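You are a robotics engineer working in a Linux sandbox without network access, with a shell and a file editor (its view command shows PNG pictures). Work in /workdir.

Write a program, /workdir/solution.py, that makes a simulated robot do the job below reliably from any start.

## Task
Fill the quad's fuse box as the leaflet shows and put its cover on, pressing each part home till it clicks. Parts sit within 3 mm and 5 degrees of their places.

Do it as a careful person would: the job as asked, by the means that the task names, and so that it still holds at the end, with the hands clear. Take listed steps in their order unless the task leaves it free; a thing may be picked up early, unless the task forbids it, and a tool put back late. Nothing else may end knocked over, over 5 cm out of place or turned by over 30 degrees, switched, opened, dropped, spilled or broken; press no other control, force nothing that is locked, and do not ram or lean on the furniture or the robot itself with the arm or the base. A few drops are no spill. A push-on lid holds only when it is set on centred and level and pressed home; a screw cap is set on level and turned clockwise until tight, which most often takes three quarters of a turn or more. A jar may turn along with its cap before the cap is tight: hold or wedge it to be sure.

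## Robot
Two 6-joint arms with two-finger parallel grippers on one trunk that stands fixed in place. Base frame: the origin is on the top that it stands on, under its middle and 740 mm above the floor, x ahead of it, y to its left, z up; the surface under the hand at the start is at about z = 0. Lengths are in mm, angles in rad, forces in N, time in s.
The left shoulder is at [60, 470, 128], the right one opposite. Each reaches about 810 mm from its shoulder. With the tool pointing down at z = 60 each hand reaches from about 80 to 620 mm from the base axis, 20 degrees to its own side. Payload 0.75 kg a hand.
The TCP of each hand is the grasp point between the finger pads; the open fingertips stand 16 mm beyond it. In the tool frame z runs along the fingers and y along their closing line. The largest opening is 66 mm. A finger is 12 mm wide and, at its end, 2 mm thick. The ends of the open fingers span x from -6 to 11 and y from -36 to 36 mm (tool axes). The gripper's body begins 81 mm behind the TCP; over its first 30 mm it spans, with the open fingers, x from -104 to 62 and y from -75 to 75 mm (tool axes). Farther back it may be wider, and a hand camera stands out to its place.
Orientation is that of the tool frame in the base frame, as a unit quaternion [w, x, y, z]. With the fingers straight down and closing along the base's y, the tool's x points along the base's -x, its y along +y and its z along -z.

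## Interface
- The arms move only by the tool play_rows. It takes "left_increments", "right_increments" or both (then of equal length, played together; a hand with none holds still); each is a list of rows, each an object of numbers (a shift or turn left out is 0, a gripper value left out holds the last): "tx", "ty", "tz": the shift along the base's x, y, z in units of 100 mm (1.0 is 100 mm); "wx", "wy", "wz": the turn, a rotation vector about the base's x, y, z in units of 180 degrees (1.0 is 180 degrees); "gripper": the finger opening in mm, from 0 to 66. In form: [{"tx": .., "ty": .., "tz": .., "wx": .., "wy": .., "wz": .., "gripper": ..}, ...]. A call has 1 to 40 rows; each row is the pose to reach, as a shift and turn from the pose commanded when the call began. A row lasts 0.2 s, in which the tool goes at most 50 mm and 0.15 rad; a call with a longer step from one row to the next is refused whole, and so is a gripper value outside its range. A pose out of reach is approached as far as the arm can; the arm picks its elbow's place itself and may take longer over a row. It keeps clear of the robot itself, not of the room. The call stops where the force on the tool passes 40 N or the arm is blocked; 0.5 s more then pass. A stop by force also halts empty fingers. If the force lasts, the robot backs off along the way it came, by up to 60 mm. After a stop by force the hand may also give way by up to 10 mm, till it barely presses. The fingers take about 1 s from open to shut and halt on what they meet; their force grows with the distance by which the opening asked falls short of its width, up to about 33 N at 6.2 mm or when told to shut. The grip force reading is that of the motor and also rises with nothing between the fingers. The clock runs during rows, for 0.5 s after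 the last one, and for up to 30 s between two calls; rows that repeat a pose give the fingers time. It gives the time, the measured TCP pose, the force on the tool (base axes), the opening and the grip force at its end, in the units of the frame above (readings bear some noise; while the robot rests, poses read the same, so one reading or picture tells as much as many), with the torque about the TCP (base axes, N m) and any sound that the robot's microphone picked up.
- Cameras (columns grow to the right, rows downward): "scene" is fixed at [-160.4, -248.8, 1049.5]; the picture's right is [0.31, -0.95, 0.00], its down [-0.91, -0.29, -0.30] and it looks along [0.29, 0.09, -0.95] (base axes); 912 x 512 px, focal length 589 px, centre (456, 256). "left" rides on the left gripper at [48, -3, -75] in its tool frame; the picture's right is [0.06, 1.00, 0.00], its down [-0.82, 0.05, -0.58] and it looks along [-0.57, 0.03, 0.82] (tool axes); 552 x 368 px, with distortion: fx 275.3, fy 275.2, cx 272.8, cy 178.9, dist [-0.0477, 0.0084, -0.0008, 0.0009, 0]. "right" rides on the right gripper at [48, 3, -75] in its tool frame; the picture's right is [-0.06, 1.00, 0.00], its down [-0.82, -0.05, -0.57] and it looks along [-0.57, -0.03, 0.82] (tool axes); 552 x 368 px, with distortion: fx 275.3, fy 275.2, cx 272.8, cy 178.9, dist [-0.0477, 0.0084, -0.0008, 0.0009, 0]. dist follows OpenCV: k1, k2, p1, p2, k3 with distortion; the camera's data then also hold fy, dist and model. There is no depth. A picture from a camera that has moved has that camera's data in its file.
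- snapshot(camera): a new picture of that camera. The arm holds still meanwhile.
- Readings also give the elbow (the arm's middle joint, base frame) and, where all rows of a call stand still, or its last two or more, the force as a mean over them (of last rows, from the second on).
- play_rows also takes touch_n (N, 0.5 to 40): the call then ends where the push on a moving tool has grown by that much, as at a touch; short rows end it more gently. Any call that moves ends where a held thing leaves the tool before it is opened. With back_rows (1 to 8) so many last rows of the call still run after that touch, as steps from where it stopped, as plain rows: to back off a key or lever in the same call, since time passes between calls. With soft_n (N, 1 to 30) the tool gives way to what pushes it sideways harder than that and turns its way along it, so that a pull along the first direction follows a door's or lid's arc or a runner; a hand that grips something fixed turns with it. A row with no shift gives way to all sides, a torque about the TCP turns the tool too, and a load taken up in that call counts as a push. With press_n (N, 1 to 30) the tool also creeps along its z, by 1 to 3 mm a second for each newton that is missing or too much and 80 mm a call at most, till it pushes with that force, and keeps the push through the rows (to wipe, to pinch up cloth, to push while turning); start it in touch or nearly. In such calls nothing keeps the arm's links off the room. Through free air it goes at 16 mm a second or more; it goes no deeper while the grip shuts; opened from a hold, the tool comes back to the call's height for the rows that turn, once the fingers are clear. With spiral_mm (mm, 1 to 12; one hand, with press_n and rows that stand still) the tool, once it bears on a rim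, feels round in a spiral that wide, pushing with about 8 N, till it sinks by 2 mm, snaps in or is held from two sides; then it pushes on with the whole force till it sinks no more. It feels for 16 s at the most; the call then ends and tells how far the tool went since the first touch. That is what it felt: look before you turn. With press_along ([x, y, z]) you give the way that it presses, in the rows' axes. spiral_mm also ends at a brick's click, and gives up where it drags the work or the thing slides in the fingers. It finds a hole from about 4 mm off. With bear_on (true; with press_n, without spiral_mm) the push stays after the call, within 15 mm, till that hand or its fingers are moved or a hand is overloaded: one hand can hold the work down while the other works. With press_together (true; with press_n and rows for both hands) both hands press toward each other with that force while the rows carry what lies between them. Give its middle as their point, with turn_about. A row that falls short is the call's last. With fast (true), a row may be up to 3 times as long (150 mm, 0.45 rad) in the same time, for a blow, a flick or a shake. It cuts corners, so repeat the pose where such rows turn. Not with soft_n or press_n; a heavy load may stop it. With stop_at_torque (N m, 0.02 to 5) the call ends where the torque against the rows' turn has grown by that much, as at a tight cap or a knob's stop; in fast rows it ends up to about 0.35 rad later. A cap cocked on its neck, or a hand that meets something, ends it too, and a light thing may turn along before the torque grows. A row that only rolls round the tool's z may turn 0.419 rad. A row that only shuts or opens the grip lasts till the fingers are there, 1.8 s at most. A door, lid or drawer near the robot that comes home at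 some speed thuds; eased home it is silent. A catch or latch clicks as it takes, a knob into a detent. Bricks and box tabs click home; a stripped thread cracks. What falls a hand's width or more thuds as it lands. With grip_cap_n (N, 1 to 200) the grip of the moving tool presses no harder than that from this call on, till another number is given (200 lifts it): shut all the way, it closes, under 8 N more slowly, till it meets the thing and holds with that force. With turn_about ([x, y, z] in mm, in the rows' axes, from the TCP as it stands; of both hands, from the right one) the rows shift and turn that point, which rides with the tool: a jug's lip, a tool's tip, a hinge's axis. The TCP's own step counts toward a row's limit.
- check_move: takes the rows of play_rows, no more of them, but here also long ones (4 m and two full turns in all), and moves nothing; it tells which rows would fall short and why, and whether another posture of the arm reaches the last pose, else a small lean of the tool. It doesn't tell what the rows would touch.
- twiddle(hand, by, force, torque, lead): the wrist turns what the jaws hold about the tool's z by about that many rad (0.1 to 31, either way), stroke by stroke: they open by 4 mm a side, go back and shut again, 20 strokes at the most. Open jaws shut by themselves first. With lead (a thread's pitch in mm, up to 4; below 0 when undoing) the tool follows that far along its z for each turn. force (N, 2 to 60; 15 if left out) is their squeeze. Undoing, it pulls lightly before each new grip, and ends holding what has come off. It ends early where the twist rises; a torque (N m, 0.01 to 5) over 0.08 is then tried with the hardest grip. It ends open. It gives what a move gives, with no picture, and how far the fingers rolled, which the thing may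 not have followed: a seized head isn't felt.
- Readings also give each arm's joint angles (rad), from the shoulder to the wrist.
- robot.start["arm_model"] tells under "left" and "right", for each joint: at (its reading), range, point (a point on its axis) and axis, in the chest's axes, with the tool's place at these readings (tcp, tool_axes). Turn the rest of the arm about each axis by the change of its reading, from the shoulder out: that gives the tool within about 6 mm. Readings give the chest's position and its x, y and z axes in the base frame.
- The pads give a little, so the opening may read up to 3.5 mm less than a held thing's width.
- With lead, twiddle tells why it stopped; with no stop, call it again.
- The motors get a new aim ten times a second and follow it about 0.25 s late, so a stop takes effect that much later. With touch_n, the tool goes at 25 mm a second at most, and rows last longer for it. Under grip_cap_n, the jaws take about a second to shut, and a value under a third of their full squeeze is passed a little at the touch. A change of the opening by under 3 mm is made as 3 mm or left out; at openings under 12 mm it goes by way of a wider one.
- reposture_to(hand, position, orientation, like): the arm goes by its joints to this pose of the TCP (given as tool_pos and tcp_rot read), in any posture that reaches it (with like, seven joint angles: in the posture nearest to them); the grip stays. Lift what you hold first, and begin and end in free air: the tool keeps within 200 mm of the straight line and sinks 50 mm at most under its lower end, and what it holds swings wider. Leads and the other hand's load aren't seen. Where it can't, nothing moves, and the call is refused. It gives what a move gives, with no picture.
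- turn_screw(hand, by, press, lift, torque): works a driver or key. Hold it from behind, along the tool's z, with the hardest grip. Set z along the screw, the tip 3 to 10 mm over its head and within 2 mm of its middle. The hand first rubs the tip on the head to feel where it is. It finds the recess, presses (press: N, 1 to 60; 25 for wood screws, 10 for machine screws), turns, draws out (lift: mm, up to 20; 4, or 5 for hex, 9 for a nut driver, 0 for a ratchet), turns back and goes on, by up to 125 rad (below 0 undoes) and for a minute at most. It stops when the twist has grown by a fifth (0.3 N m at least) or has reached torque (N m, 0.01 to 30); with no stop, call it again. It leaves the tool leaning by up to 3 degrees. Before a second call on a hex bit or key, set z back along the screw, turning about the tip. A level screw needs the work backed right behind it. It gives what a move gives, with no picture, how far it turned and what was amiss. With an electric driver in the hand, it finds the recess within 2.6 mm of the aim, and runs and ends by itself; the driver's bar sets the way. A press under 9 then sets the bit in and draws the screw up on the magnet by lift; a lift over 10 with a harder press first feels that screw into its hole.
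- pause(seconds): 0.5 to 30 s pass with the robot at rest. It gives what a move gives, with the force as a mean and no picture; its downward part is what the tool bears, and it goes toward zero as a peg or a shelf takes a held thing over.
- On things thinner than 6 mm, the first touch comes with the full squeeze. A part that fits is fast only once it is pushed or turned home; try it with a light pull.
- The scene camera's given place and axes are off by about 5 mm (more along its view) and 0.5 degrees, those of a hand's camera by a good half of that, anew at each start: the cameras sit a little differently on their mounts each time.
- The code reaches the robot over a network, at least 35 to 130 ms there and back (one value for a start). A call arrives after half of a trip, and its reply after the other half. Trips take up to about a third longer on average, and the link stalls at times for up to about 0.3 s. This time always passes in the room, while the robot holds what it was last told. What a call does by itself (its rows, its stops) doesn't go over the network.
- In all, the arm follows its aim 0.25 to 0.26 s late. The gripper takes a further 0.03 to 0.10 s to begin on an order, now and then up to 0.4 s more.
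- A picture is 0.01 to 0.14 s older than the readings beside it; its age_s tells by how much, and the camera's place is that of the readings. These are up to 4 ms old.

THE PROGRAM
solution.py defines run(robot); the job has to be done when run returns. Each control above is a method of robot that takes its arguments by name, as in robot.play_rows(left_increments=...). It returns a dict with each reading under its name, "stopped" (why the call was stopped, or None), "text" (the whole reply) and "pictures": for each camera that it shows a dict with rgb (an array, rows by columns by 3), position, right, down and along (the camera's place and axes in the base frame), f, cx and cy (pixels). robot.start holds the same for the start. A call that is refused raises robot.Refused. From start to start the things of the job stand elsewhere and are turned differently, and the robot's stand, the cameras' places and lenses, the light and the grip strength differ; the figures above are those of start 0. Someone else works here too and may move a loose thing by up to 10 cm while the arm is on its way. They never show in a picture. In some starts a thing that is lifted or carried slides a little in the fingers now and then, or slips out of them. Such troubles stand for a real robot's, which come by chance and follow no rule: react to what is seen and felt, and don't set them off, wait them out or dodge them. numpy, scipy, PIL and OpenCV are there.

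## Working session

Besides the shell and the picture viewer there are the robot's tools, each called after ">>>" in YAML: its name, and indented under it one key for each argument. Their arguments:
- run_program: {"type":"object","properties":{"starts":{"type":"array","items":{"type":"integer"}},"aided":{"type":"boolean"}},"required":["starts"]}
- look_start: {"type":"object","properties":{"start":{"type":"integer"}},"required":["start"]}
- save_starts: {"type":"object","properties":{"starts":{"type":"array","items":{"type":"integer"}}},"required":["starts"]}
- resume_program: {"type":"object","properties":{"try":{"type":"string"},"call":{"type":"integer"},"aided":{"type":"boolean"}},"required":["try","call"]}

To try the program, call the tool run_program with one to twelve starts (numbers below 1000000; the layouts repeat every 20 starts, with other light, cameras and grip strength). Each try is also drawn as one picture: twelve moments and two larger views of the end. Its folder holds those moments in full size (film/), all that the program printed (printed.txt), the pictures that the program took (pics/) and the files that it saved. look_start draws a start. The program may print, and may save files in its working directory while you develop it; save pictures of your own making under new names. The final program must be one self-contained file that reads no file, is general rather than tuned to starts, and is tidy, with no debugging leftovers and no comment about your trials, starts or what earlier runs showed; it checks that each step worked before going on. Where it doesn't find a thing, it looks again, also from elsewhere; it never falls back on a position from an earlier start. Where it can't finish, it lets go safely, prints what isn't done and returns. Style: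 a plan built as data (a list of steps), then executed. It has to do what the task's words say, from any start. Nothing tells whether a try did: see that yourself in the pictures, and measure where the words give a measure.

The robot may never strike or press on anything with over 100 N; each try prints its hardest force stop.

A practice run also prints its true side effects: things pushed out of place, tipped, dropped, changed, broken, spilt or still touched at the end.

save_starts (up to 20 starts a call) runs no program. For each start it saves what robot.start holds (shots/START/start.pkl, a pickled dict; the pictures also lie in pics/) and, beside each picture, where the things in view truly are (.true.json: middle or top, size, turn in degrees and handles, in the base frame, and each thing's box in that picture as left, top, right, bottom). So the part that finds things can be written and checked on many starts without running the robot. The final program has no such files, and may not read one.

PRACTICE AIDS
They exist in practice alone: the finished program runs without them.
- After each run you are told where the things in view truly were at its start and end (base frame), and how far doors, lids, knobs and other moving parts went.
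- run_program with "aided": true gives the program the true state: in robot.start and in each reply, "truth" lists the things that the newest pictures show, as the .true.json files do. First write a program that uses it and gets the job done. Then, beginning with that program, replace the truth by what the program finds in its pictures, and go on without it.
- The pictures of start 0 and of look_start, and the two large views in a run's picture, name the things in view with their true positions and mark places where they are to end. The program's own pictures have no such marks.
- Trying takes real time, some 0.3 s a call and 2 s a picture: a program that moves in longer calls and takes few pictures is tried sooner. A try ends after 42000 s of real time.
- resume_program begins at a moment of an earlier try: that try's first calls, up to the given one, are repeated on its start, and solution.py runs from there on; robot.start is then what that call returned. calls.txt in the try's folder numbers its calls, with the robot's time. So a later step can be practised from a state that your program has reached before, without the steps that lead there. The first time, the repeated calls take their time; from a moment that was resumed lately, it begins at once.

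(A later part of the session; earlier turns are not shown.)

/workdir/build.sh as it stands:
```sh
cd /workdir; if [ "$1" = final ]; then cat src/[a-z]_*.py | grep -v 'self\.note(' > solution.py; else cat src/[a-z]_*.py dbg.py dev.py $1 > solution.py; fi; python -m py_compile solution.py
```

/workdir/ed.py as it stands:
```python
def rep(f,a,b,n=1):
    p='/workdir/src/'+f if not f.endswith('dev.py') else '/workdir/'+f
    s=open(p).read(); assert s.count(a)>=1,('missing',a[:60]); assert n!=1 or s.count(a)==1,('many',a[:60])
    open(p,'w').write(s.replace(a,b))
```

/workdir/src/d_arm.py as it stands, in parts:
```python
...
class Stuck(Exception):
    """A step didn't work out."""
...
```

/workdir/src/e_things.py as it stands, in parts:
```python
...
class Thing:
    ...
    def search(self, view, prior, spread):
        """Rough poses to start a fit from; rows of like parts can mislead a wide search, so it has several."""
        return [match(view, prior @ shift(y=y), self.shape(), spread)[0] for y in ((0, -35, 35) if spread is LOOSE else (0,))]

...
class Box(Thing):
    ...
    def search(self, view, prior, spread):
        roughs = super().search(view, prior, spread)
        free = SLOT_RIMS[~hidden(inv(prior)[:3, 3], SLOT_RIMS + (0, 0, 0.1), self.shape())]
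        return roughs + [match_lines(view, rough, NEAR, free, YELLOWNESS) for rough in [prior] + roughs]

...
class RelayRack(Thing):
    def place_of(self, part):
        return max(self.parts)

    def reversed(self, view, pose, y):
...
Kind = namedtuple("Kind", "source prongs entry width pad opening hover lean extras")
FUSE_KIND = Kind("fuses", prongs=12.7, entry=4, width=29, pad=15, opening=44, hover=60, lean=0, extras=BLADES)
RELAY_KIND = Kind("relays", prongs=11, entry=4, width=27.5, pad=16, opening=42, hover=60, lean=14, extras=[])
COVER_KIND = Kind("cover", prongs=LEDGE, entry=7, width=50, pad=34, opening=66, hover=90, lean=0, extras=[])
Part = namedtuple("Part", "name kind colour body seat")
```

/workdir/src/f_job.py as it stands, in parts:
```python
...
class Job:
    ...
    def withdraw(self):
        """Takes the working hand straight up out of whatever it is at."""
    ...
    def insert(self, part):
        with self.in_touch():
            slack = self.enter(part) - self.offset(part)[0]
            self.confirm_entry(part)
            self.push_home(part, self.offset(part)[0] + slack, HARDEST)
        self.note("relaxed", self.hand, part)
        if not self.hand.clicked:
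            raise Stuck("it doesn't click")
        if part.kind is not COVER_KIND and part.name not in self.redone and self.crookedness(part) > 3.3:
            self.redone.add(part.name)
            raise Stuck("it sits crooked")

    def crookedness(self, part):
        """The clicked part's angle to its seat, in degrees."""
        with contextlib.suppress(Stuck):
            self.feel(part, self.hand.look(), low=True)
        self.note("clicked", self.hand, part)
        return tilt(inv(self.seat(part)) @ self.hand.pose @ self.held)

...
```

```bash
cd /workdir && for d in runs/019* runs/021* runs/022*; do grep -H clicked $d/notes.txt | awk '{print}' | sed 's/runs.//; s/.notes.txt//' ; done | python -c "
import sys,re,numpy as np
for l in sys.stdin:
    m=re.findall(r'\[([^\]]*)\]',l); a=np.array(m[1].split(),float); t=re.search(r'\], (\d+), (-?[\d.]+)\)',l)
    e=np.hypot(*a[:2])
    if e>1.3 or (t and int(t[1])>1): print(l.strip())
"; sed -n '/^372/,/^391/p' runs/022_start29/notes.txt
```

```text
021_start29:494 clicked [-0.9 -1.6] h 0.4 [-3.2 0. -0.8] [0. 2. 0.] ([128.0, -129.0, 41.0], 1, -90.0)
021_start31:368 clicked [-0. -1.1] h 0.6 [-1.3 0.2 0.1] [ 4. -9. 2.] ([277.0, -115.0, 38.0], 1, -90.0)
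021_start31:534 clicked [-0.7 1.2] h -0.5 [1.1 0.7 0.1] [ 2. 3. -6.] ([278.0, -213.0, 40.0], 1, -90.0)
022_start27:62 clicked [-0.5 -0.3] h 0.5 [ 2. -0. -0.2] [-0. -1. 4.] ([129.0, -48.0, 39.0], 2, -90.0)
022_start27:153 clicked [-0.9 -0.6] h -1.0 [ 2.5 0.4 -0.2] [ 2. -5. -2.] ([129.0, -29.0, 38.0], 1, -90.0)
022_start27:215 clicked [-0.7 -0.4] h 0.5 [ 1.4 -0.2 -0.1] [ 1. 3. -4.] ([129.0, -101.0, 38.0], 2, -90.0)
022_start27:330 clicked [-1.4 -0.7] h 1.0 [-1.8 0.1 -0.3] [-1. -5. 3.] ([129.0, -65.0, 38.0], 2, -90.0)
022_start29:389 clicked [-0.7 -0.7] h 0.1 [-3.9 0.3 -0.2] [ 1. 0. -2.] ([128.0, -128.0, 41.0], 4, -90.0)
022_start34:213 clicked [-0.7 -0.4] h 0.4 [ 1.6 0.2 -0.2] [ 2. -5. 1.] ([278.0, -152.0, 38.0], 3, -90.0)
022_start34:331 clicked [-0.9 -1.3] h 0.3 [-3. 0. -0.2] [ 2. -6. 2.] ([279.0, -115.0, 38.0], 2, -90.0)
022_start34:430 clicked [-0.7 -0.1] h 0.9 [1.8 0.2 0.1] [1. 1. 0.] ([278.0, -179.0, 41.0], 2, -90.0)
372 sink [0. 0.] [-0.1 -0.4] h 6.5 [0.1 0.2 0.1] [-2. -3. 7.] ([128.0, -129.0, 47.0], 1, -90.0)
373 feel winch relay s 0.70 S [ 0.1 0.4 0.8 0.6 -0.2 -0.2] 26.8
374 sink [-0.1 -0.2] [-0.3 -0.5] h 5.7 [-0. 0.1 0.1] [-1. -3. 7.] ([128.0, -129.0, 46.0], 1, -90.0)
375 sink [-0.2 -0.3] [-0.5 -0.3] h 5.3 [-0.1 -0.1 -0. ] [-1. -6. 10.] ([128.0, -129.0, 46.0], 0, -90.0)
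376 sink [-0.3 -0.2] [-0.5 -0.5] h 5.1 [-0. -0. 0.1] [-3. -6. 11.] ([128.0, -129.0, 46.0], 0, -90.0)
377 sink [-0.3 -0.3] [-0.4 -0.2] h 4.7 [-0. -0.1 0.2] [-2. -7. 13.] ([128.0, -129.0, 45.0], 1, -90.0)
378 sink [-0.2 -0.2] [-0.5 -0.3] h 4.2 [0.1 0. 0.1] [-3. -7. 16.] ([128.0, -129.0, 45.0], 1, -90.0)
379 sink [-0.3 -0.2] [-0.2 -0.6] h 4.1 [ 0.1 0.1 -0.2] [-3. -8. 17.] ([128.0, -129.0, 45.0], 1, -90.0)
380 sink [-0.1 -0.3] [-0.2 -0.1] h 3.5 [ 0.1 -0. -0.3] [ -3. -12. 17.] ([128.0, -129.0, 44.0], 1, -91.0)
381 sink [-0.1 -0.1] [-0.4 1.3] h 2.3 [0.2 0.4 0.1] [ -5. -13. 16.] ([128.0, -128.0, 44.0], 4, -90.0)
382 sink [-0.2 0.1] [-0.6 1.5] h 1.7 [ 0.1 -0.3 -0.1] [-3. -6. 18.] ([128.0, -128.0, 43.0], 4, -91.0)
383 sink [-0.3 0.1] [-0.9 1.3] h 0.8 [ 0.2 -0.3 0. ] [-4. -4. 19.] ([128.0, -128.0, 42.0], 4, -90.0)
384 sink [-0.5 0.1] [-0.9 1.2] h 0.6 [0.3 0.1 0.1] [-4. -1. 18.] ([128.0, -128.0, 42.0], 4, -90.0)
385 sink [-0.5 0.1] [-0.9 1.1] h 0.4 [ 0.3 0.3 -0. ] [-5. 1. 17.] ([128.0, -128.0, 42.0], 4, -90.0)
386 sink [-0.5 0.1] [-1.3 1.4] h 0.5 [ 0.3 0.1 -0.2] [-5. 3. 18.] ([128.0, -128.0, 42.0], 4, -91.0)
387 sink [-0.7 0.1] [-1.4 1. ] h -0.5 [0.2 0. 0.1] [-7. 3. 19.] snap ([128.0, -128.0, 41.0], 4, -90.0)
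388 relaxed [-0.4 1. ] h -0.3 [ 0.1 -0. -0. ] [ 1. 0. -2.] ([128.0, -128.0, 41.0], 4, -90.0)
389 feel winch relay s 0.71 [-0.2 -0.6 1.1 -3.5 0.2 -0.4] 26.8
389 clicked [-0.7 -0.7] h 0.1 [-3.9 0.3 -0.2] [ 1. 0. -2.] ([128.0, -128.0, 41.0], 4, -90.0)
389 fault it sits crooked
395 feel winch relay s 0.78 [ 0.1 0.3 0.8 0.2 -0.4 0. ] 26.8
395 see fuse box m 2.59 w 2.5 sl 3/3 [ 2.9 1.2 1.5 -0.9 -0.4 -0.3]
395 hover [ -2.9 -13.9] h 60.1 [4.5 0. 0.6] [-0. -2. -1.] ([125.0, -145.0, 101.0], 4, -90.0)
397 feel winch relay s 0.79 S [ 0.1 0.3 0.8 0.5 -0.3 -0.1] 26.8
397 see fuse box m 2.52 w 2.5 sl 2/2 [-1.3 -0.2 -1. 0.1 0.4 0.3]
397 hover [ 1. -10.5] h 44.5 [-0.2 -0.3 -0.8] [-0. -4. -1.] ([129.0, -140.0, 86.0], 1, -91.0)
399 feel winch relay s 0.75 S [-0. 0.3 0.7 0.5 -0.2 -0. ] 26.8
399 see fuse box m 2.44 w 1 sl 1/1 [-0.7 -1.4 0.2 0.3 -0.4 -0.1]
399 hover [1.2 1.1] h 25.7 [-0.3 0.5 0.4] [-0. -2. -0.] ([129.0, -129.0, 67.0], 1, -90.0)
401 feel winch relay s 0.71 S [-0. 0.3 0.7 0.3 -0.1 0.1] 26.8
401 see fuse box m 2.35 w 1 sl 1/1 [-1.2 0.3 -1.1 -0.1 0.3 0.2]
401 hover [0.9 0.6] h 17.1 [ 0.3 -0.2 -0.3] [-1. 1. 2.] ([129.0, -129.0, 58.0], 0, -91.0)
402 sink [0. 0.] [-0.9 -0.9] h 15.0 [-0.2 0. 0.4] [-0. -3. -1.] ([127.0, -130.0, 56.0], 0, -90.0)
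403 sink [0. 0.] [1.1 0.9] h 15.1 [ 0.1 -0. -0.5] [-0. -2. 0.] ([129.0, -129.0, 56.0], 0, -91.0)
404 sink [0. 0.] [-1.1 -0.5] h 13.4 [-0. 0.1 0.3] [0. 0. 1.] ([127.0, -130.0, 54.0], 0, -90.0)
405 sink [0. 0.] [ 0.4 -1.6] h 11.5 [-0.3 0. -0.1] [-0. -1. 0.] ([129.0, -131.0, 52.0], 1, -90.0)
406 sink [0. 0.] [-0.9 0.4] h 11.6 [ 0. -0. 0.3] [-0. 0. 1.] ([127.0, -129.0, 52.0], 0, -90.0)
407 sink [0. 0.] [-0.6 -0.6] h 9.5 [-0.3 0. -0.5] [0. 1. 1.] ([128.0, -130.0, 50.0], 1, -91.0)
408 sink [0. 0.] [0.6 0.1] h 9.2 [ 0. -0. 0.1] [-0. 1. 1.] ([129.0, -129.0, 50.0], 0, -90.0)
409 sink [0. 0.] [-0.3 0.2] h 8.0 [0.1 0.1 0. ] [-0. 2. 2.] ([128.0, -129.0, 49.0], 0, -90.0)
410 sink [0. 0.] [-0.2 0.1] h 7.4 [0.1 0.1 0. ] [-0. 1. 4.] ([128.0, -129.0, 48.0], 0, -90.0)
411 sink [0. 0.] [-0.3 0.1] h 7.1 [0.1 0.1 0. ] [-1. 1. 6.] ([128.0, -129.0, 48.0], 0, -90.0)
412 sink [0. 0.] [-0.6 -0.1] h 5.3 [ 0. -0. 0.] [-2. -1. 9.] ([128.0, -129.0, 46.0], 0, -90.0)
413 feel winch relay s 0.71 S [-0.1 0.5 0.6 0.7 -0.1 -0.1] 26.8
414 sink [-0.5 -0. ] [-0.3 0.2] h 4.2 [-0.3 0.1 -0. ] [-3. -8. 10.] ([128.0, -129.0, 45.0], 1, -90.0)
415 sink [-0.3 0.1] [-0.3 0.2] h 4.2 [ 0.2 -0.1 0.2] [-0. 1. 7.] ([128.0, -129.0, 45.0], 0, -90.0)
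416 sink [-0.3 0.1] [-0.6 0.2] h 4.0 [ 0.1 0. -0.4] [-3. -5. 12.] ([128.0, -129.0, 45.0], 0, -91.0)
417 sink [-0.5 0.1] [-0.4 0.2] h 3.6 [ 0.1 -0. 0.1] [-4. -8. 16.] ([128.0, -129.0, 45.0], 0, -90.0)
418 sink [-0.4 0.1] [-0.4 0.2] h 3.2 [ 0. -0.1 0. ] [ -5. -10. 18.] ([128.0, -129.0, 44.0], 1, -90.0)
419 sink [-0.4 0.1] [-0.7 -0. ] h 1.6 [0.2 0.2 0.1] [-4. -5. 19.] ([128.0, -129.0, 43.0], 1, -90.0)
420 sink [-0.5 0. ] [-1. 0.2] h 1.3 [ 0.2 0.1 -0. ] [-3. -4. 18.] ([128.0, -129.0, 42.0], 1, -90.0)
421 sink [-0.7 0.1] [-0.9 -0.3] h -0.7 [-0.3 -0. -0. ] [ -4. -10. 16.] snap ([128.0, -129.0, 40.0], 1, -90.0)
422 relaxed [-0.7 -0.3] h -0.6 [-0.3 -0. -0. ] [-0. 0. -5.] ([128.0, -129.0, 40.0], 1, -90.0)
440 see fuse box m 2.63 w 4 sl 4/4 [ 3. 3.7 2.5 0.2 0. -0.2]
443 see relay rack m 1.55 w 4 sl 0/0 [ 3.9 1.6 3.1 1.5 -0.4 -0.2]
446 see relay rack m 1.55 w 4 sl 0/0 [-1.4 -1.3 -0.5 -0.3 -0. 0. ]
448 see relay rack m 1.58 w 4 sl 0/0 [-2. -0.6 0. -0. 0.1 0.3]
458 feel lamps relay s 0.82 [-0. -0.5 -3.2 -0.1 -0. -0.1] 26.8
458 lifted [ -26.2 -180.7] h 53.1 [ 0.6 -0.9 0.2] [ 1. 0. -4.] ([101.0, -342.0, 84.0], 1, -90.0)
462 feel lamps relay s 0.82 S [ 0. -0.3 -3.2 0.1 -0.1 -0. ] 26.8
462 see fuse box m 2.68 w 2.5 sl 3/3 [-0.1 0.3 -1.6 0. -0. -0. ]
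462 hover [ 0.2 -0.7] h 63.8 [-0.1 0.1 -0.1] [0. 4. 0.] ([128.0, -164.0, 105.0], 1, -90.0)
464 feel lamps relay s 0.81 S [ 0.1 -0.3 -3.2 0.2 -0.3 -0.1] 26.8
464 see fuse box m 2.43 w 2.5 sl 1/1 [-1.2 -1.4 -0.2 -0.2 0.4 0.2]
464 hover [1.1 0.4] h 44.1 [ 0.5 -0.6 -0. ] [-0. 1. 1.] ([129.0, -163.0, 85.0], 0, -90.0)
466 feel lamps relay s 0.77 S [ 0. -0.3 -3.2 0.2 -0.1 -0.1] 26.8
466 see fuse box m 2.42 w 1 sl 1/1 [-1. -0.8 -0. 0.3 -0.1 0. ]
466 hover [0.5 1.1] h 26.2 [-0.2 -0. -0. ] [0. 1. 1.] ([129.0, -162.0, 67.0], 1, -90.0)
468 feel lamps relay s 0.73 S [ 0. -0.3 -3.1 0.3 -0.1 -0.1] 26.8
468 see fuse box m 2.25 w 1 sl 0/0 [-0.6 -0.6 -0.1 -0.2 -0.1 0.1]
468 hover [ 0.8 -0. ] h 15.8 [-0. 0.2 -0. ] [-0. 0. 2.] ([129.0, -163.0, 57.0], 1, -90.0)
469 sink [0. 0.] [-0.3 0. ] h 13.0 [ 0.3 0.2 -0.1] [1. 1. 1.] ([128.0, -163.0, 54.0], 1, -90.0)
470 sink [0. 0.] [-0.4 -0.3] h 12.1 [-0. 0.2 -0.2] [-0. -3. -0.] ([128.0, -164.0, 53.0], 1, -90.0)
471 sink [0. 0.] [0.3 1.1] h 10.6 [ 0.1 -0.2 -0.2] [-0. -0. 1.] ([129.0, -162.0, 51.0], 0, -90.0)
472 sink [0. 0.] [0.3 0. ] h 9.7 [ 0. -0.3 0.4] [-0. 1. 1.] ([129.0, -163.0, 51.0], 1, -90.0)
473 sink [0. 0.] [-0.4 0.1] h 8.6 [-0.1 0.3 -0.3] [0. 1. 2.] ([128.0, -163.0, 50.0], 1, -90.0)
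474 sink [0. 0.] [-0.2 0.3] h 7.5 [ 0.1 0.2 -0.1] [-1. 1. 5.] ([128.0, -163.0, 48.0], 1, -90.0)
475 sink [0. 0.] [-0.7 0.1] h 7.0 [-0. -0.3 0.3] [0. 1. 5.] ([128.0, -163.0, 48.0], 0, -90.0)
476 feel lamps relay s 0.72 S [-0. -0.3 -3.2 0.1 -0.1 -0.1] 26.8
477 sink [-0.6 0.1] [-0.4 0.1] h 6.5 [ 0.1 0. -0. ] [-1. 0. 6.] ([128.0, -163.0, 47.0], 1, -90.0)
478 sink [-0.4 0.1] [-0.5 -0.2] h 5.4 [ 0.1 0. -0. ] [-2. 0. 9.] ([128.0, -163.0, 46.0], 1, -90.0)
479 sink [-0.5 -0.1] [-0.6 -0.2] h 5.0 [ 0.1 0. -0. ] [-2. -1. 11.] ([128.0, -163.0, 46.0], 1, -90.0)
480 sink [-0.5 -0.1] [-0.6 -0.1] h 4.2 [ 0.1 0. -0. ] [-3. -2. 14.] ([128.0, -163.0, 45.0], 1, -90.0)
481 sink [-0.5 -0. ] [-0.6 -0.2] h 4.0 [ 0.1 0. -0. ] [-3. -3. 15.] ([128.0, -163.0, 45.0], 1, -90.0)
482 sink [-0.5 -0.1] [-0.7 -0.1] h 3.8 [ 0.1 0. -0. ] [-3. -2. 16.] ([128.0, -163.0, 45.0], 1, -90.0)
483 sink [-0.5 -0. ] [-1. -0.1] h 3.4 [-0.1 0. 0.1] [-3. -2. 19.] ([128.0, -163.0, 44.0], 1, -90.0)
484 sink [-0.7 -0. ] [-1.1 -0.1] h 3.0 [ 0. 0.1 -0.2] [-4. -3. 20.] ([128.0, -163.0, 44.0], 1, -90.0)
485 sink [-0.7 0. ] [-1.2 -0.1] h -0.3 [-0.2 0. -0.1] [-4. -2. 19.] snap ([128.0, -129.0, 40.0], 1, -90.0)
486 relaxed [-0.8 -0.1] h -0.4 [-0.2 0. -0. ] [1. 1. 5.] ([128.0, -129.0, 40.0], 1, -90.0)
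487 feel lamps relay s 0.71 S [-0. -0.4 -3.1 0. -0. -0.1] 26.8
487 clicked [-0.8 -0.1] h -0.4 [-0.3 0. -0. ] [1. 1. 5.] ([128.0, -129.0, 40.0], 1, -90.0)
487 fault it sits crooked
493 feel lamps relay s 0.83 S [ 0.1 -0.3 -3. 0.2 -0.3 -0. ] 26.8
493 see fuse box m 2.50 w 2.5 sl 1/1 [ 2.4 2.5 0.6 -0.2 -0.2 -0.3]
493 hover [-2.2 -2.4] h 60.9 [-0. 0.2 0.5] [-2. -1. 0.] ([126.0, -166.0, 102.0], 1, -90.0)
495 feel lamps relay s 0.80 S [ 0.1 -0.3 -3.2 0.1 -0.4 -0.1] 26.8
495 see fuse box m 2.45 w 2.5 sl 1/1 [-0.7 -0.8 -0.7 0.2 0.4 0.1]
495 hover [0.7 0.2] h 46.6 [-0.1 -0.4 -0.3] [-0. 1. 2.] ([129.0, -163.0, 87.0], 1, -90.0)
497 feel lamps relay s 0.76 S [ 0.1 -0.3 -3.1 0.2 -0.2 -0.1] 26.8
497 see fuse box m 2.44 w 1 sl 1/1 [-1. -1.5 0.2 0.1 -0. 0.1]
497 hover [0.4 1.4] h 24.7 [-0.1 0.1 -0. ] [-0. -0. 1.] ([129.0, -162.0, 65.0], 1, -90.0)
499 feel lamps relay s 0.74 S [ 0. -0.3 -3.2 0.2 -0.1 -0.1] 26.8
499 see fuse box m 2.25 w 1 sl 0/0 [-0.5 -0.5 -0. -0.1 -0.1 0.1]
499 hover [0.7 0.3] h 16.1 [ 0.1 0.2 -0.1] [-0. 1. 1.] ([129.0, -164.0, 57.0], 1, -90.0)
500 sink [0. 0.] [ 0.7 -0.9] h 14.6 [-0.1 -0.1 -0.2] [0. 1. 1.] ([129.0, -164.0, 55.0], 1, -90.0)
501 sink [0. 0.] [-1. 0.4] h 13.2 [0.1 0.1 0.1] [0. 1. 1.] ([127.0, -163.0, 54.0], 1, -90.0)
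502 sink [0. 0.] [ 0.3 -0.1] h 12.2 [ 0.1 -0.2 -0.3] [0. 1. 2.] ([129.0, -164.0, 53.0], 1, -90.0)
503 sink [0. 0.] [-0.4 -0.8] h 10.3 [-0.2 0.1 0.1] [-0. -1. 2.] ([128.0, -164.0, 51.0], 1, -90.0)
504 sink [0. 0.] [0.2 0.4] h 9.5 [ 0.2 0.1 -0.2] [-0. 1. 2.] ([129.0, -163.0, 50.0], 1, -90.0)
505 sink [0. 0.] [-0.6 0.3] h 8.9 [ 0.1 0.1 -0.1] [1. 2. 2.] ([128.0, -163.0, 50.0], 1, -90.0)
506 sink [0. 0.] [-0.6 0.2] h 7.8 [0.1 0.1 0.1] [-0. 2. 3.] ([128.0, -163.0, 49.0], 1, -90.0)
507 sink [0. 0.] [-0.5 0.2] h 6.7 [ 0. 0.1 -0.3] [-2. 0. 6.] ([128.0, -163.0, 47.0], 1, -90.0)
508 feel lamps relay s 0.72 S [-0. -0.4 -3.1 0.2 -0.1 -0.2] 26.8
509 sink [-0.4 0.1] [-0.5 0.1] h 6.4 [ 0. -0.1 0.1] [-3. 1. 6.] ([128.0, -163.0, 47.0], 1, -90.0)
510 sink [-0.4 0.1] [-0.8 0.2] h 5.5 [-0.1 -0.1 0.1] [-3. 0. 7.] ([128.0, -163.0, 46.0], 1, -90.0)
511 sink [-0.5 0.2] [-0.8 0.2] h 5.2 [-0.1 -0.1 0.1] [-3. -0. 9.] ([128.0, -163.0, 46.0], 1, -90.0)
512 sink [-0.5 0.1] [-0.8 0.3] h 4.2 [ 0. -0.1 0.1] [-4. -1. 13.] ([128.0, -163.0, 45.0], 1, -90.0)
513 sink [-0.6 0.2] [-0.8 0.1] h 4.0 [-0. 0.2 -0. ] [-3. -3. 14.] ([128.0, -163.0, 45.0], 1, -90.0)
514 sink [-0.5 0.1] [-0.8 0.3] h 3.1 [ 0.2 0.1 -0.1] [-4. -3. 19.] ([128.0, -163.0, 44.0], 1, -90.0)
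515 sink [-0.5 0.2] [-0.8 0.3] h 3.1 [ 0.1 0.1 -0.1] [-4. -8. 16.] ([128.0, -163.0, 44.0], 1, -90.0)
516 sink [-0.5 0.2] [-0.9 0.3] h 2.9 [ 0.1 0. -0.1] [-5. -4. 21.] ([128.0, -163.0, 44.0], 1, -90.0)
517 sink [-0.6 0.2] [-1. 0.3] h 2.7 [ 0.1 0. -0. ] [-6. -3. 22.] ([128.0, -163.0, 44.0], 1, -90.0)
518 sink [-0.7 0.2] [-1.1 -0.1] h -0.6 [-0.1 0.1 0.3] [-7. -2. 21.] snap ([128.0, -129.0, 40.0], 1, -90.0)
519 relaxed [-0.6 0.1] h -0.5 [-0.1 0.1 0.3] [0. 0. 2.] ([128.0, -129.0, 40.0], 1, -90.0)
524 survey cover None None [(np.float64(0.86), 226, -338), (np.float64(0.88), 230, -346)]
528 see fuse box m 2.22 w 4 sl 0/0 [ 2.9 4.5 -2.8 -0.2 0.3 -0.3]
531 see cover m 1.00 w 18 sl 0/0 [-39. -60. -2.7 1.7 -2.6 -13. ]
534 see cover m 0.98 w 4 sl 0/0 [-4.7 1.1 5.5 0.6 -0.3 0.2]
536 see cover m 0.97 w 4 sl 0/0 [-1.4 -0.2 1.1 -0.4 -0.3 -0. ]
542 feel cover s 0.98 [-0.3 -2.1 0.6 0.6 0.4 0.1] 49.2
542 lifted [ 109.6 -253.4] h 53.8 [ -1.2 -2.6 -18.9] [ 0. -0. -5.] ([234.0, -344.0, 85.0], 0, -109.0)
546 feel cover s 1.02 S [-0.3 -2. 0.5 0.7 0.3 0.1] 49.2
546 see fuse box m 1.85 w 2.5 sl 0/0 [-0.2 -0.7 -1.3 0.1 -0.6 -0.2]
546 hover [1.3 0.7] h 70.4 [-0. 0.6 0.3] [ 1. 5. -0.] ([130.0, -99.0, 111.0], 1, -90.0)
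548 shifted s 1.00 [-0.1 0.2 0.1] [ 0.1 -0. -0. ]
548 see fuse box m 1.78 w 2.5 sl 0/0 [-1.1 -0.6 -0.5 0.5 -0.4 0. ]
548 hover [ 0.9 -0. ] h 51.8 [-0.2 0.4 0.2] [0. 1. 1.] ([129.0, -100.0, 92.0], 0, -90.0)
550 shifted s 0.95 [-0. 0.6 0.1] [-0.1 0. -0.1]
550 see fuse box m 1.73 w 1 sl 0/0 [-0.8 -1.2 0.3 0.2 -0.1 0.1]
550 hover [0.2 0.5] h 32.3 [-0.3 0.2 -0.4] [1. 1. 1.] ([128.0, -100.0, 73.0], 1, -91.0)
552 shifted s 0.99 [ 0. 0.4 -0.1] [ 0.2 0. -0. ]
552 see fuse box m 1.66 w 1 sl 0/0 [-0.8 -0.3 0.3 0.5 0.1 0. ]
552 hover [0.7 0.5] h 22.3 [-0.2 -0.3 0.1] [1. 2. 2.] ([129.0, -100.0, 63.0], 1, -90.0)
553 sink [0. 0.] [ 0.3 -0.4] h 20.5 [-0.2 0.2 0.1] [ 0. 3. -1.] ([128.0, -101.0, 61.0], 0, -90.0)
554 sink [0. 0.] [0.2 0.3] h 20.0 [ 0.1 -0.3 0.1] [ 1. 4. -1.] ([128.0, -100.0, 60.0], 1, -90.0)
555 sink [0. 0.] [0.2 0.2] h 19.0 [ 0.2 -0. 0.1] [-0. 1. 1.] ([129.0, -100.0, 59.0], 1, -90.0)
556 sink [0. 0.] [ 0. -0.] h 15.8 [-0.1 0.2 -0.4] [ 0. -0. 0.] ([129.0, -100.0, 56.0], 1, -91.0)
557 sink [0. 0.] [0.8 0.1] h 15.8 [-0.1 -0.1 -0. ] [ 0. -0. 6.] ([129.0, -100.0, 56.0], 1, -90.0)
558 sink [0. 0.] [-1.4 -0.9] h 12.7 [-0.1 -0. 0.4] [1. 1. 1.] ([127.0, -101.0, 53.0], 1, -90.0)
559 sink [0. 0.] [-0.9 -0.4] h 11.8 [-0.1 0.1 0.1] [-1. -4. -1.] ([128.0, -100.0, 52.0], 1, -90.0)
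560 sink [0. 0.] [-1. -0.3] h 11.3 [-0.1 0.3 0.1] [-2. 0. 1.] ([128.0, -100.0, 52.0], 1, -90.0)
561 sink [0. 0.] [-0.8 -0.2] h 11.1 [-0.1 -0. 0.4] [-3. 0. 2.] ([128.0, -100.0, 51.0], 1, -90.0)
562 sink [0. 0.] [-0.6 -0.4] h 9.4 [ 0.1 -0.1 0.4] [-4. -0. 2.] ([128.0, -100.0, 50.0], 1, -90.0)
563 shifted s 0.96 [-0. 0.5 -0. ] [0.3 0. 0. ]
564 sink [-0.5 -0.3] [-1.2 -1.2] h 6.3 [-0.1 0.2 0.1] [-3. -1. 2.] ([128.0, -100.0, 47.0], 1, -90.0)
565 sink [-0.8 -0.4] [-1.2 -0.8] h 4.9 [-0.1 -0.1 0.1] [-4. -1. 3.] ([128.0, -100.0, 45.0], 1, -90.0)
566 sink [-0.8 -0.4] [-1.5 -1.1] h 2.5 [-0.2 0.1 0.2] [-4. -2. 3.] ([128.0, -100.0, 43.0], 1, -90.0)
567 sink [-0.9 -0.4] [-1.5 -1.1] h 1.5 [-0.1 0.1 0.1] [-5. -4. 8.] ([128.0, -100.0, 42.0], 1, -90.0)
568 sink [-0.9 -0.4] [-1.5 -1.1] h 1.3 [-0.1 0.1 0.1] [-6. -5. 9.] ([128.0, -100.0, 42.0], 1, -90.0)
569 sink [-0.9 -0.4] [-1.5 -0.8] h 0.8 [0. 0.1 0.1] [-6. -7. 14.] ([128.0, -100.0, 41.0], 1, -90.0)
570 sink [-0.9 -0.4] [-1.3 -1.5] h -0.2 [-0.3 0.1 -0.2] [ -7. -15. 13.] snap ([128.0, -100.0, 40.0], 0, -90.0)
571 relaxed [-1.3 -1.2] h -0.2 [-0.2 0.2 -0.2] [ 1. 3. -0.] ([128.0, -100.0, 40.0], 0, -90.0)
```

```bash
cd /workdir && python - <<'E'
from ed import rep
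rep('e_things.py','width=29, pad=15','width=29, pad=13')
rep('e_things.py','width=27.5, pad=16','width=27.5, pad=12')
rep('e_things.py','width=50, pad=34','width=50, pad=31')
rep('f_job.py','''        if part.kind is not COVER_KIND and part.name not in self.redone and self.crookedness(part) > 3.3:
            self.redone.add(part.name)
            raise Stuck("it sits crooked")
''','''        if part.kind is not COVER_KIND and part.name not in self.redone and self.crookedness(part) > 3.3:
            self.redone.add(part.name)
            with contextlib.suppress(Slipped):  # If the fingers slide off, it stays where it clicked.
                self.withdraw()
                raise Stuck("it sat crooked")
''')
rep('e_things.py','''        return max(self.parts)
''','''        if not self.parts:
            raise Stuck("there is no relay left")
        return max(self.parts)
''')
E
sh build.sh
```

```text
(no output)
```

>>> run_program:
  starts: [1000,1001,1002,1003,1004,1005,1006,1007,1008,1009,1011,1012]

```text
start 1000: the program ran to its end; ended at 539 s after 388 calls; force stops 0; side effects: none; picture: runs/023_start1000/film.png
truly, at the start (base frame, mm): yellow maxi fuse middle [128.0, 100.0, 23.0], turned -90.0 degrees; green maxi fuse middle [128.0, 220.0, 23.0], turned -90.0 degrees; orange maxi fuse middle [128.0, 60.0, 23.0], turned -90.0 degrees; red maxi fuse middle [128.0, 140.0, 23.0], turned -90.0 degrees; blue maxi fuse middle [128.0, 260.0, 23.0], turned -90.0 degrees; cube relay middle [103.0, -281.0, 26.0], turned -90.0 degrees; cube relay middle [103.0, -339.0, 26.0], turned -90.0 degrees; clear fuse cover middle [194.0, -312.0, 23.0], turned -105.0 degrees; fuse box leaflet middle [396.0, -359.0, 133.0], turned -79.0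 degrees; white maxi fuse middle [128.0, 180.0, 23.0], turned -90.0 degrees
truly, at the end (base frame, mm): yellow maxi fuse middle [127.0, -47.0, 39.0], turned -90.0 degrees; green maxi fuse middle [128.0, -101.0, 38.0], turned -90.0 degrees; orange maxi fuse middle [127.0, -83.0, 38.0], turned -90.0 degrees; red maxi fuse middle [127.0, -29.0, 38.0], turned -90.0 degrees; blue maxi fuse middle [127.0, -65.0, 38.0], turned -90.0 degrees; cube relay middle [128.0, -129.0, 40.0], turned -90.0 degrees; cube relay middle [34.0, -274.0, 18.0], turned -107.0 degrees; clear fuse cover middle [194.0, -312.0, 23.0], turned -105.0 degrees; fuse box leaflet middle [396.0, -359.0, 133.0], turned -79.0 degrees; flashlight middle [438.0, 485.0, 22.0], turned -35.0 degrees; white maxi fuse middle [128.0, 180.0, 23.0], turned -90.0 degrees
382 FAULT it slipped out of the fingers
384 FAULT there is no relay left
386 FAULT there is no relay left
386 FAULT there is no relay left
386 FAULT there is no relay left
386 FAULT there is no relay left
386 FAULT there is no relay left
386 FAULT there is no relay left
Stopped: there is no relay left. Not done: fit the lamps relay, find the cover, fit the cover
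cpu 134

start 1001: the program did not end by itself; ended at 370 s after 264 calls; force stops 0; side effects: fb blue is still touched; fb blue does not stay where it was left; picture: runs/023_start1001/film.png
truly, at the start (base frame, mm): yellow maxi fuse middle [128.0, 100.0, 23.0], turned -90.0 degrees; green maxi fuse middle [128.0, 220.0, 23.0], turned -90.0 degrees; orange maxi fuse middle [128.0, 60.0, 23.0], turned -90.0 degrees; red maxi fuse middle [128.0, 140.0, 23.0], turned -90.0 degrees; blue maxi fuse middle [128.0, 260.0, 23.0], turned -90.0 degrees; cube relay middle [103.0, -281.0, 26.0], turned -90.0 degrees; cube relay middle [103.0, -339.0, 26.0], turned -90.0 degrees; clear fuse cover middle [215.0, -375.0, 23.0], turned -84.0 degrees; fuse box leaflet middle [384.0, -355.0, 133.0], turned -84.0 degrees; white maxi fuse middle [128.0, 180.0, 23.0], turned -90.0 degrees; flashlight middle [438.0, 485.0, 22.0], turned -35.0 degrees
truly, at the end (base frame, mm): yellow maxi fuse middle [128.0, -47.0, 37.0], turned -90.0 degrees; green maxi fuse middle [129.0, -101.0, 37.0], turned -90.0 degrees; orange maxi fuse middle [128.0, -83.0, 38.0], turned -90.0 degrees; red maxi fuse middle [128.0, -29.0, 38.0], turned -90.0 degrees; blue maxi fuse middle [127.0, -64.0, 56.0], turned -90.0 degrees; cube relay middle [103.0, -281.0, 26.0], turned -90.0 degrees; cube relay middle [103.0, -339.0, 26.0], turned -90.0 degrees; clear fuse cover middle [215.0, -375.0, 23.0], turned -84.0 degrees; white maxi fuse middle [128.0, 180.0, 23.0], turned -90.0 degrees; fuse box leaflet middle [384.0, -355.0, 133.0], turned -84.0 degrees

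start 1002: the program ran to its end; ended at 688 s after 490 calls; force stops 0; side effects: none; picture: runs/023_start1002/film.png
truly, at the start (base frame, mm): yellow maxi fuse middle [128.0, 100.0, 23.0], turned -90.0 degrees; green maxi fuse middle [128.0, 220.0, 23.0], turned -90.0 degrees; orange maxi fuse middle [128.0, 60.0, 23.0], turned -90.0 degrees; red maxi fuse middle [128.0, 140.0, 23.0], turned -90.0 degrees; blue maxi fuse middle [128.0, 260.0, 23.0], turned -90.0 degrees; cube relay middle [103.0, -281.0, 26.0], turned -90.0 degrees; cube relay middle [103.0, -339.0, 26.0], turned -90.0 degrees; clear fuse cover middle [212.0, -307.0, 23.0], turned -95.0 degrees; fuse box leaflet middle [412.0, -336.0, 133.0], turned -76.0 degrees; white maxi fuse middle [128.0, 180.0, 23.0], turned -90.0 degrees; flashlight middle [438.0, 485.0, 22.0], turned -35.0 degrees
truly, at the end (base frame, mm): yellow maxi fuse middle [128.0, -47.0, 38.0], turned -90.0 degrees; green maxi fuse middle [128.0, -101.0, 38.0], turned -90.0 degrees; orange maxi fuse middle [127.0, -83.0, 38.0], turned -90.0 degrees; red maxi fuse middle [129.0, -29.0, 38.0], turned -90.0 degrees; blue maxi fuse middle [128.0, -65.0, 38.0], turned -90.0 degrees; cube relay middle [128.0, -129.0, 41.0], turned -90.0 degrees; cube relay middle [128.0, -163.0, 41.0], turned -89.0 degrees; clear fuse cover middle [128.0, -100.0, 40.0], turned -90.0 degrees; fuse box leaflet middle [412.0, -336.0, 133.0], turned -76.0 degrees; flashlight middle [438.0, 485.0, 22.0], turned -35.0 degrees; white maxi fuse middle [128.0, 180.0, 23.0], turned -90.0 degrees
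The fuse box is filled and covered.
cpu 181

start 1003: the program ran to its end; ended at 738 s after 507 calls; force stops 0; side effects: none; picture: runs/023_start1003/film.png
truly, at the start (base frame, mm): yellow maxi fuse middle [128.0, 100.0, 23.0], turned -90.0 degrees; green maxi fuse middle [128.0, 220.0, 23.0], turned -90.0 degrees; orange maxi fuse middle [128.0, 60.0, 23.0], turned -90.0 degrees; red maxi fuse middle [128.0, 140.0, 23.0], turned -90.0 degrees; blue maxi fuse middle [128.0, 260.0, 23.0], turned -90.0 degrees; cube relay middle [103.0, -281.0, 26.0], turned -90.0 degrees; cube relay middle [103.0, -339.0, 26.0], turned -90.0 degrees; clear fuse cover middle [197.0, -316.0, 23.0], turned -91.0 degrees; fuse box leaflet middle [404.0, -342.0, 133.0], turned -82.0 degrees; white maxi fuse middle [128.0, 180.0, 23.0], turned -90.0 degrees; flashlight middle [438.0, 485.0, 22.0], turned -35.0 degrees
truly, at the end (base frame, mm): yellow maxi fuse middle [127.0, -47.0, 38.0], turned -90.0 degrees; green maxi fuse middle [128.0, -101.0, 38.0], turned -90.0 degrees; orange maxi fuse middle [128.0, -83.0, 38.0], turned -90.0 degrees; red maxi fuse middle [128.0, -29.0, 38.0], turned -90.0 degrees; blue maxi fuse middle [127.0, -65.0, 38.0], turned -90.0 degrees; cube relay middle [128.0, -129.0, 41.0], turned -90.0 degrees; cube relay middle [128.0, -163.0, 40.0], turned -90.0 degrees; clear fuse cover middle [128.0, -100.0, 40.0], turned -90.0 degrees; fuse box leaflet middle [404.0, -342.0, 133.0], turned -82.0 degrees; flashlight middle [438.0, 485.0, 22.0], turned -35.0 degrees; white maxi fuse middle [128.0, 180.0, 23.0], turned -90.0 degrees
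464 FAULT it moved in the fingers
The fuse box is filled and covered.
cpu 175

start 1004: the program did not end by itself; ended at 494 s after 333 calls; force stops 0; side effects: fb relay is still touched; picture: runs/023_start1004/film.png
truly, at the start (base frame, mm): yellow maxi fuse middle [128.0, 100.0, 23.0], turned -90.0 degrees; green maxi fuse middle [128.0, 220.0, 23.0], turned -90.0 degrees; orange maxi fuse middle [128.0, 60.0, 23.0], turned -90.0 degrees; red maxi fuse middle [128.0, 140.0, 23.0], turned -90.0 degrees; blue maxi fuse middle [128.0, 260.0, 23.0], turned -90.0 degrees; cube relay middle [103.0, -281.0, 26.0], turned -90.0 degrees; cube relay middle [103.0, -339.0, 26.0], turned -90.0 degrees; clear fuse cover middle [209.0, -307.0, 23.0], turned -77.0 degrees; fuse box leaflet middle [423.0, -333.0, 133.0], turned -78.0 degrees; white maxi fuse middle [128.0, 180.0, 23.0], turned -90.0 degrees; flashlight middle [438.0, 485.0, 22.0], turned -35.0 degrees
truly, at the end (base frame, mm): yellow maxi fuse middle [127.0, -47.0, 38.0], turned -90.0 degrees; green maxi fuse middle [128.0, -101.0, 38.0], turned -90.0 degrees; orange maxi fuse middle [127.0, -83.0, 38.0], turned -90.0 degrees; red maxi fuse middle [128.0, -29.0, 38.0], turned -90.0 degrees; blue maxi fuse middle [128.0, -65.0, 38.0], turned -90.0 degrees; cube relay middle [129.0, -130.0, 55.0], turned -90.0 degrees; cube relay middle [103.0, -339.0, 26.0], turned -90.0 degrees; clear fuse cover middle [209.0, -307.0, 23.0], turned -77.0 degrees; white maxi fuse middle [128.0, 180.0, 23.0], turned -90.0 degrees; fuse box leaflet middle [423.0, -333.0, 133.0], turned -78.0 degrees
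13 FAULT the fuse rack isn't where it was seen

start 1005: the program ran to its end; ended at 890 s after 634 calls; force stops 0; side effects: none; picture: runs/023_start1005/film.png
truly, at the start (base frame, mm): yellow maxi fuse middle [228.0, 100.0, 23.0], turned -90.0 degrees; green maxi fuse middle [228.0, 220.0, 23.0], turned -90.0 degrees; orange maxi fuse middle [228.0, 60.0, 23.0], turned -90.0 degrees; red maxi fuse middle [228.0, 140.0, 23.0], turned -90.0 degrees; blue maxi fuse middle [228.0, 260.0, 23.0], turned -90.0 degrees; cube relay middle [203.0, -339.0, 26.0], turned -90.0 degrees; clear fuse cover middle [274.0, -357.0, 23.0], turned -98.0 degrees; white maxi fuse middle [228.0, 180.0, 23.0], turned -90.0 degrees; fuse box leaflet middle [502.0, -354.0, 133.0], turned -79.0 degrees
truly, at the end (base frame, mm): yellow maxi fuse middle [227.0, -47.0, 38.0], turned -90.0 degrees; green maxi fuse middle [228.0, -101.0, 38.0], turned -90.0 degrees; orange maxi fuse middle [227.0, -83.0, 38.0], turned -90.0 degrees; red maxi fuse middle [227.0, -29.0, 38.0], turned -90.0 degrees; blue maxi fuse middle [227.0, -65.0, 38.0], turned -90.0 degrees; cube relay middle [228.0, -129.0, 41.0], turned -90.0 degrees; cube relay middle [228.0, -164.0, 41.0], turned -91.0 degrees; clear fuse cover middle [228.0, -100.0, 40.0], turned -90.0 degrees; fuse box leaflet middle [502.0, -354.0, 133.0], turned -79.0 degrees; white maxi fuse middle [228.0, 180.0, 23.0], turned -90.0 degrees
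270 HEARD pop
270 FAULT it sat crooked
547 FAULT it doesn't click
587 FAULT it doesn't click
The fuse box is filled and covered.
cpu 204

start 1006: the program ran to its end; ended at 710 s after 494 calls; force stops 0; side effects: none; picture: runs/023_start1006/film.png
truly, at the start (base frame, mm): yellow maxi fuse middle [128.0, 100.0, 23.0], turned -90.0 degrees; green maxi fuse middle [128.0, 220.0, 23.0], turned -90.0 degrees; orange maxi fuse middle [128.0, 60.0, 23.0], turned -90.0 degrees; red maxi fuse middle [128.0, 140.0, 23.0], turned -90.0 degrees; blue maxi fuse middle [128.0, 260.0, 23.0], turned -90.0 degrees; cube relay middle [103.0, -281.0, 26.0], turned -90.0 degrees; cube relay middle [103.0, -339.0, 26.0], turned -90.0 degrees; clear fuse cover middle [198.0, -269.0, 23.0], turned -105.0 degrees; fuse box leaflet middle [377.0, -332.0, 133.0], turned -87.0 degrees; white maxi fuse middle [128.0, 180.0, 23.0], turned -90.0 degrees
truly, at the end (base frame, mm): yellow maxi fuse middle [128.0, -47.0, 38.0], turned -90.0 degrees; green maxi fuse middle [128.0, -101.0, 38.0], turned -90.0 degrees; orange maxi fuse middle [128.0, -83.0, 39.0], turned -90.0 degrees; red maxi fuse middle [129.0, -29.0, 38.0], turned -90.0 degrees; blue maxi fuse middle [128.0, -65.0, 38.0], turned -90.0 degrees; cube relay middle [128.0, -129.0, 40.0], turned -90.0 degrees; cube relay middle [128.0, -163.0, 40.0], turned -90.0 degrees; clear fuse cover middle [128.0, -100.0, 40.0], turned -90.0 degrees; fuse box leaflet middle [377.0, -332.0, 133.0], turned -87.0 degrees; flashlight middle [438.0, 485.0, 22.0], turned -35.0 degrees; white maxi fuse middle [128.0, 180.0, 23.0], turned -90.0 degrees
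The fuse box is filled and covered.
cpu 171

start 1007: the program ran to its end; ended at 672 s after 494 calls; force stops 0; side effects: none; picture: runs/023_start1007/film.png
truly, at the start (base frame, mm): yellow maxi fuse middle [128.0, 100.0, 23.0], turned -90.0 degrees; green maxi fuse middle [128.0, 220.0, 23.0], turned -90.0 degrees; orange maxi fuse middle [128.0, 60.0, 23.0], turned -90.0 degrees; red maxi fuse middle [128.0, 140.0, 23.0], turned -90.0 degrees; blue maxi fuse middle [128.0, 260.0, 23.0], turned -90.0 degrees; cube relay middle [103.0, -281.0, 26.0], turned -90.0 degrees; cube relay middle [103.0, -339.0, 26.0], turned -90.0 degrees; clear fuse cover middle [212.0, -279.0, 23.0], turned -100.0 degrees; fuse box leaflet middle [373.0, -312.0, 133.0], turned -91.0 degrees; white maxi fuse middle [128.0, 180.0, 23.0], turned -90.0 degrees; flashlight middle [438.0, 485.0, 22.0], turned -35.0 degrees
truly, at the end (base frame, mm): yellow maxi fuse middle [129.0, -47.0, 38.0], turned -90.0 degrees; green maxi fuse middle [129.0, -101.0, 38.0], turned -90.0 degrees; orange maxi fuse middle [129.0, -83.0, 39.0], turned -90.0 degrees; red maxi fuse middle [129.0, -29.0, 38.0], turned -90.0 degrees; blue maxi fuse middle [129.0, -65.0, 38.0], turned -90.0 degrees; cube relay middle [128.0, -129.0, 40.0], turned -90.0 degrees; cube relay middle [128.0, -163.0, 40.0], turned -90.0 degrees; clear fuse cover middle [128.0, -100.0, 40.0], turned -90.0 degrees; fuse box leaflet middle [373.0, -312.0, 133.0], turned -91.0 degrees; flashlight middle [438.0, 485.0, 22.0], turned -35.0 degrees; white maxi fuse middle [128.0, 180.0, 23.0], turned -90.0 degrees
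459 FAULT it caught on the box's edge
The fuse box is filled and covered.
cpu 159

start 1008: the program ran to its end; ended at 684 s after 473 calls; force stops 0; side effects: none; picture: runs/023_start1008/film.png
truly, at the start (base frame, mm): yellow maxi fuse middle [128.0, 100.0, 23.0], turned -90.0 degrees; green maxi fuse middle [128.0, 220.0, 23.0], turned -90.0 degrees; orange maxi fuse middle [128.0, 60.0, 23.0], turned -90.0 degrees; red maxi fuse middle [128.0, 140.0, 23.0], turned -90.0 degrees; blue maxi fuse middle [128.0, 260.0, 23.0], turned -90.0 degrees; cube relay middle [103.0, -281.0, 26.0], turned -90.0 degrees; cube relay middle [103.0, -339.0, 26.0], turned -90.0 degrees; clear fuse cover middle [248.0, -317.0, 23.0], turned -104.0 degrees; fuse box leaflet middle [420.0, -343.0, 133.0], turned -91.0 degrees; white maxi fuse middle [128.0, 180.0, 23.0], turned -90.0 degrees; flashlight middle [438.0, 485.0, 22.0], turned -35.0 degrees
truly, at the end (base frame, mm): yellow maxi fuse middle [127.0, -47.0, 38.0], turned -90.0 degrees; green maxi fuse middle [127.0, -101.0, 39.0], turned -90.0 degrees; orange maxi fuse middle [127.0, -83.0, 38.0], turned -90.0 degrees; red maxi fuse middle [128.0, -29.0, 38.0], turned -90.0 degrees; blue maxi fuse middle [128.0, -65.0, 38.0], turned -90.0 degrees; cube relay middle [128.0, -129.0, 41.0], turned -91.0 degrees; cube relay middle [128.0, -163.0, 40.0], turned -90.0 degrees; clear fuse cover middle [128.0, -100.0, 40.0], turned -90.0 degrees; fuse box leaflet middle [420.0, -343.0, 133.0], turned -91.0 degrees; flashlight middle [438.0, 485.0, 22.0], turned -35.0 degrees; white maxi fuse middle [128.0, 180.0, 23.0], turned -90.0 degrees
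The fuse box is filled and covered.
cpu 166

start 1009: the program ran to its end; ended at 686 s after 478 calls; force stops 0; side effects: none; picture: runs/023_start1009/film.png
truly, at the start (base frame, mm): yellow maxi fuse middle [128.0, 100.0, 23.0], turned -90.0 degrees; green maxi fuse middle [128.0, 220.0, 23.0], turned -90.0 degrees; orange maxi fuse middle [128.0, 60.0, 23.0], turned -90.0 degrees; red maxi fuse middle [128.0, 140.0, 23.0], turned -90.0 degrees; blue maxi fuse middle [128.0, 260.0, 23.0], turned -90.0 degrees; cube relay middle [103.0, -281.0, 26.0], turned -90.0 degrees; cube relay middle [103.0, -339.0, 26.0], turned -90.0 degrees; clear fuse cover middle [238.0, -345.0, 23.0], turned -110.0 degrees; fuse box leaflet middle [440.0, -320.0, 133.0], turned -85.0 degrees; white maxi fuse middle [128.0, 180.0, 23.0], turned -90.0 degrees; flashlight middle [438.0, 485.0, 22.0], turned -35.0 degrees
truly, at the end (base frame, mm): yellow maxi fuse middle [129.0, -47.0, 38.0], turned -90.0 degrees; green maxi fuse middle [129.0, -101.0, 38.0], turned -90.0 degrees; orange maxi fuse middle [128.0, -83.0, 38.0], turned -90.0 degrees; red maxi fuse middle [129.0, -29.0, 38.0], turned -90.0 degrees; blue maxi fuse middle [129.0, -65.0, 38.0], turned -90.0 degrees; cube relay middle [128.0, -129.0, 40.0], turned -90.0 degrees; cube relay middle [128.0, -163.0, 41.0], turned -90.0 degrees; clear fuse cover middle [128.0, -100.0, 40.0], turned -90.0 degrees; fuse box leaflet middle [440.0, -320.0, 133.0], turned -85.0 degrees; flashlight middle [438.0, 485.0, 22.0], turned -35.0 degrees; white maxi fuse middle [128.0, 180.0, 23.0], turned -90.0 degrees
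The fuse box is filled and covered.
cpu 154

start 1011: the program ran to its end; ended at 237 s after 96 calls; force stops 0; side effects: none; picture: runs/023_start1011/film.png
truly, at the start (base frame, mm): yellow maxi fuse middle [278.0, 50.0, 23.0], turned -90.0 degrees; green maxi fuse middle [278.0, 170.0, 23.0], turned -90.0 degrees; orange maxi fuse middle [278.0, 10.0, 23.0], turned -90.0 degrees; red maxi fuse middle [278.0, 90.0, 23.0], turned -90.0 degrees; blue maxi fuse middle [278.0, 210.0, 23.0], turned -90.0 degrees; cube relay middle [253.0, -331.0, 26.0], turned -90.0 degrees; cube relay middle [253.0, -389.0, 26.0], turned -90.0 degrees; clear fuse cover middle [335.0, -393.0, 23.0], turned -84.0 degrees; white maxi fuse middle [278.0, 130.0, 23.0], turned -90.0 degrees; fuse box leaflet middle [559.0, -379.0, 133.0], turned -106.0 degrees
truly, at the end (base frame, mm): yellow maxi fuse middle [278.0, 50.0, 23.0], turned -90.0 degrees; green maxi fuse middle [278.0, 170.0, 23.0], turned -90.0 degrees; orange maxi fuse middle [278.0, 10.0, 23.0], turned -90.0 degrees; red maxi fuse middle [278.0, 90.0, 23.0], turned -90.0 degrees; blue maxi fuse middle [278.0, 210.0, 23.0], turned -90.0 degrees; cube relay middle [253.0, -331.0, 26.0], turned -90.0 degrees; cube relay middle [253.0, -389.0, 26.0], turned -90.0 degrees; clear fuse cover middle [335.0, -393.0, 23.0], turned -84.0 degrees; fuse box leaflet middle [559.0, -379.0, 133.0], turned -106.0 degrees; white maxi fuse middle [278.0, 130.0, 23.0], turned -90.0 degrees
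15 FAULT the fuse rack isn't where it was seen
26 FAULT the fuse rack isn't where it was seen
37 FAULT the fuse rack isn't where it was seen
48 FAULT the fuse rack isn't where it was seen
59 FAULT the fuse rack isn't where it was seen
70 FAULT the fuse rack isn't where it was seen
81 FAULT the fuse rack isn't where it was seen
92 FAULT the fuse rack isn't where it was seen
Stopped: the fuse rack isn't where it was seen. Not done: fit the yellow fuse, fit the red fuse, fit the green fuse, fit the orange fuse, fit the blue fuse, fit the winch relay, fit the lamps relay, find the cover, fit the cover
cpu 68

start 1012: the program ran to its end; ended at 709 s after 475 calls; force stops 0; side effects: none; picture: runs/023_start1012/film.png
truly, at the start (base frame, mm): yellow maxi fuse middle [278.0, 50.0, 23.0], turned -90.0 degrees; green maxi fuse middle [278.0, 170.0, 23.0], turned -90.0 degrees; orange maxi fuse middle [278.0, 10.0, 23.0], turned -90.0 degrees; red maxi fuse middle [278.0, 90.0, 23.0], turned -90.0 degrees; blue maxi fuse middle [278.0, 210.0, 23.0], turned -90.0 degrees; cube relay middle [253.0, -331.0, 26.0], turned -90.0 degrees; cube relay middle [253.0, -389.0, 26.0], turned -90.0 degrees; clear fuse cover middle [330.0, -445.0, 23.0], turned -93.0 degrees; white maxi fuse middle [278.0, 130.0, 23.0], turned -90.0 degrees; fuse box leaflet middle [531.0, -395.0, 133.0], turned -83.0 degrees
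truly, at the end (base frame, mm): yellow maxi fuse middle [279.0, -97.0, 38.0], turned -90.0 degrees; green maxi fuse middle [279.0, -151.0, 38.0], turned -90.0 degrees; orange maxi fuse middle [278.0, -133.0, 38.0], turned -90.0 degrees; red maxi fuse middle [278.0, -79.0, 38.0], turned -90.0 degrees; blue maxi fuse middle [278.0, -115.0, 38.0], turned -90.0 degrees; cube relay middle [278.0, -179.0, 40.0], turned -90.0 degrees; cube relay middle [278.0, -213.0, 41.0], turned -90.0 degrees; clear fuse cover middle [278.0, -150.0, 40.0], turned -90.0 degrees; fuse box leaflet middle [531.0, -395.0, 133.0], turned -83.0 degrees; white maxi fuse middle [278.0, 130.0, 23.0], turned -90.0 degrees
The fuse box is filled and covered.
cpu 177
```

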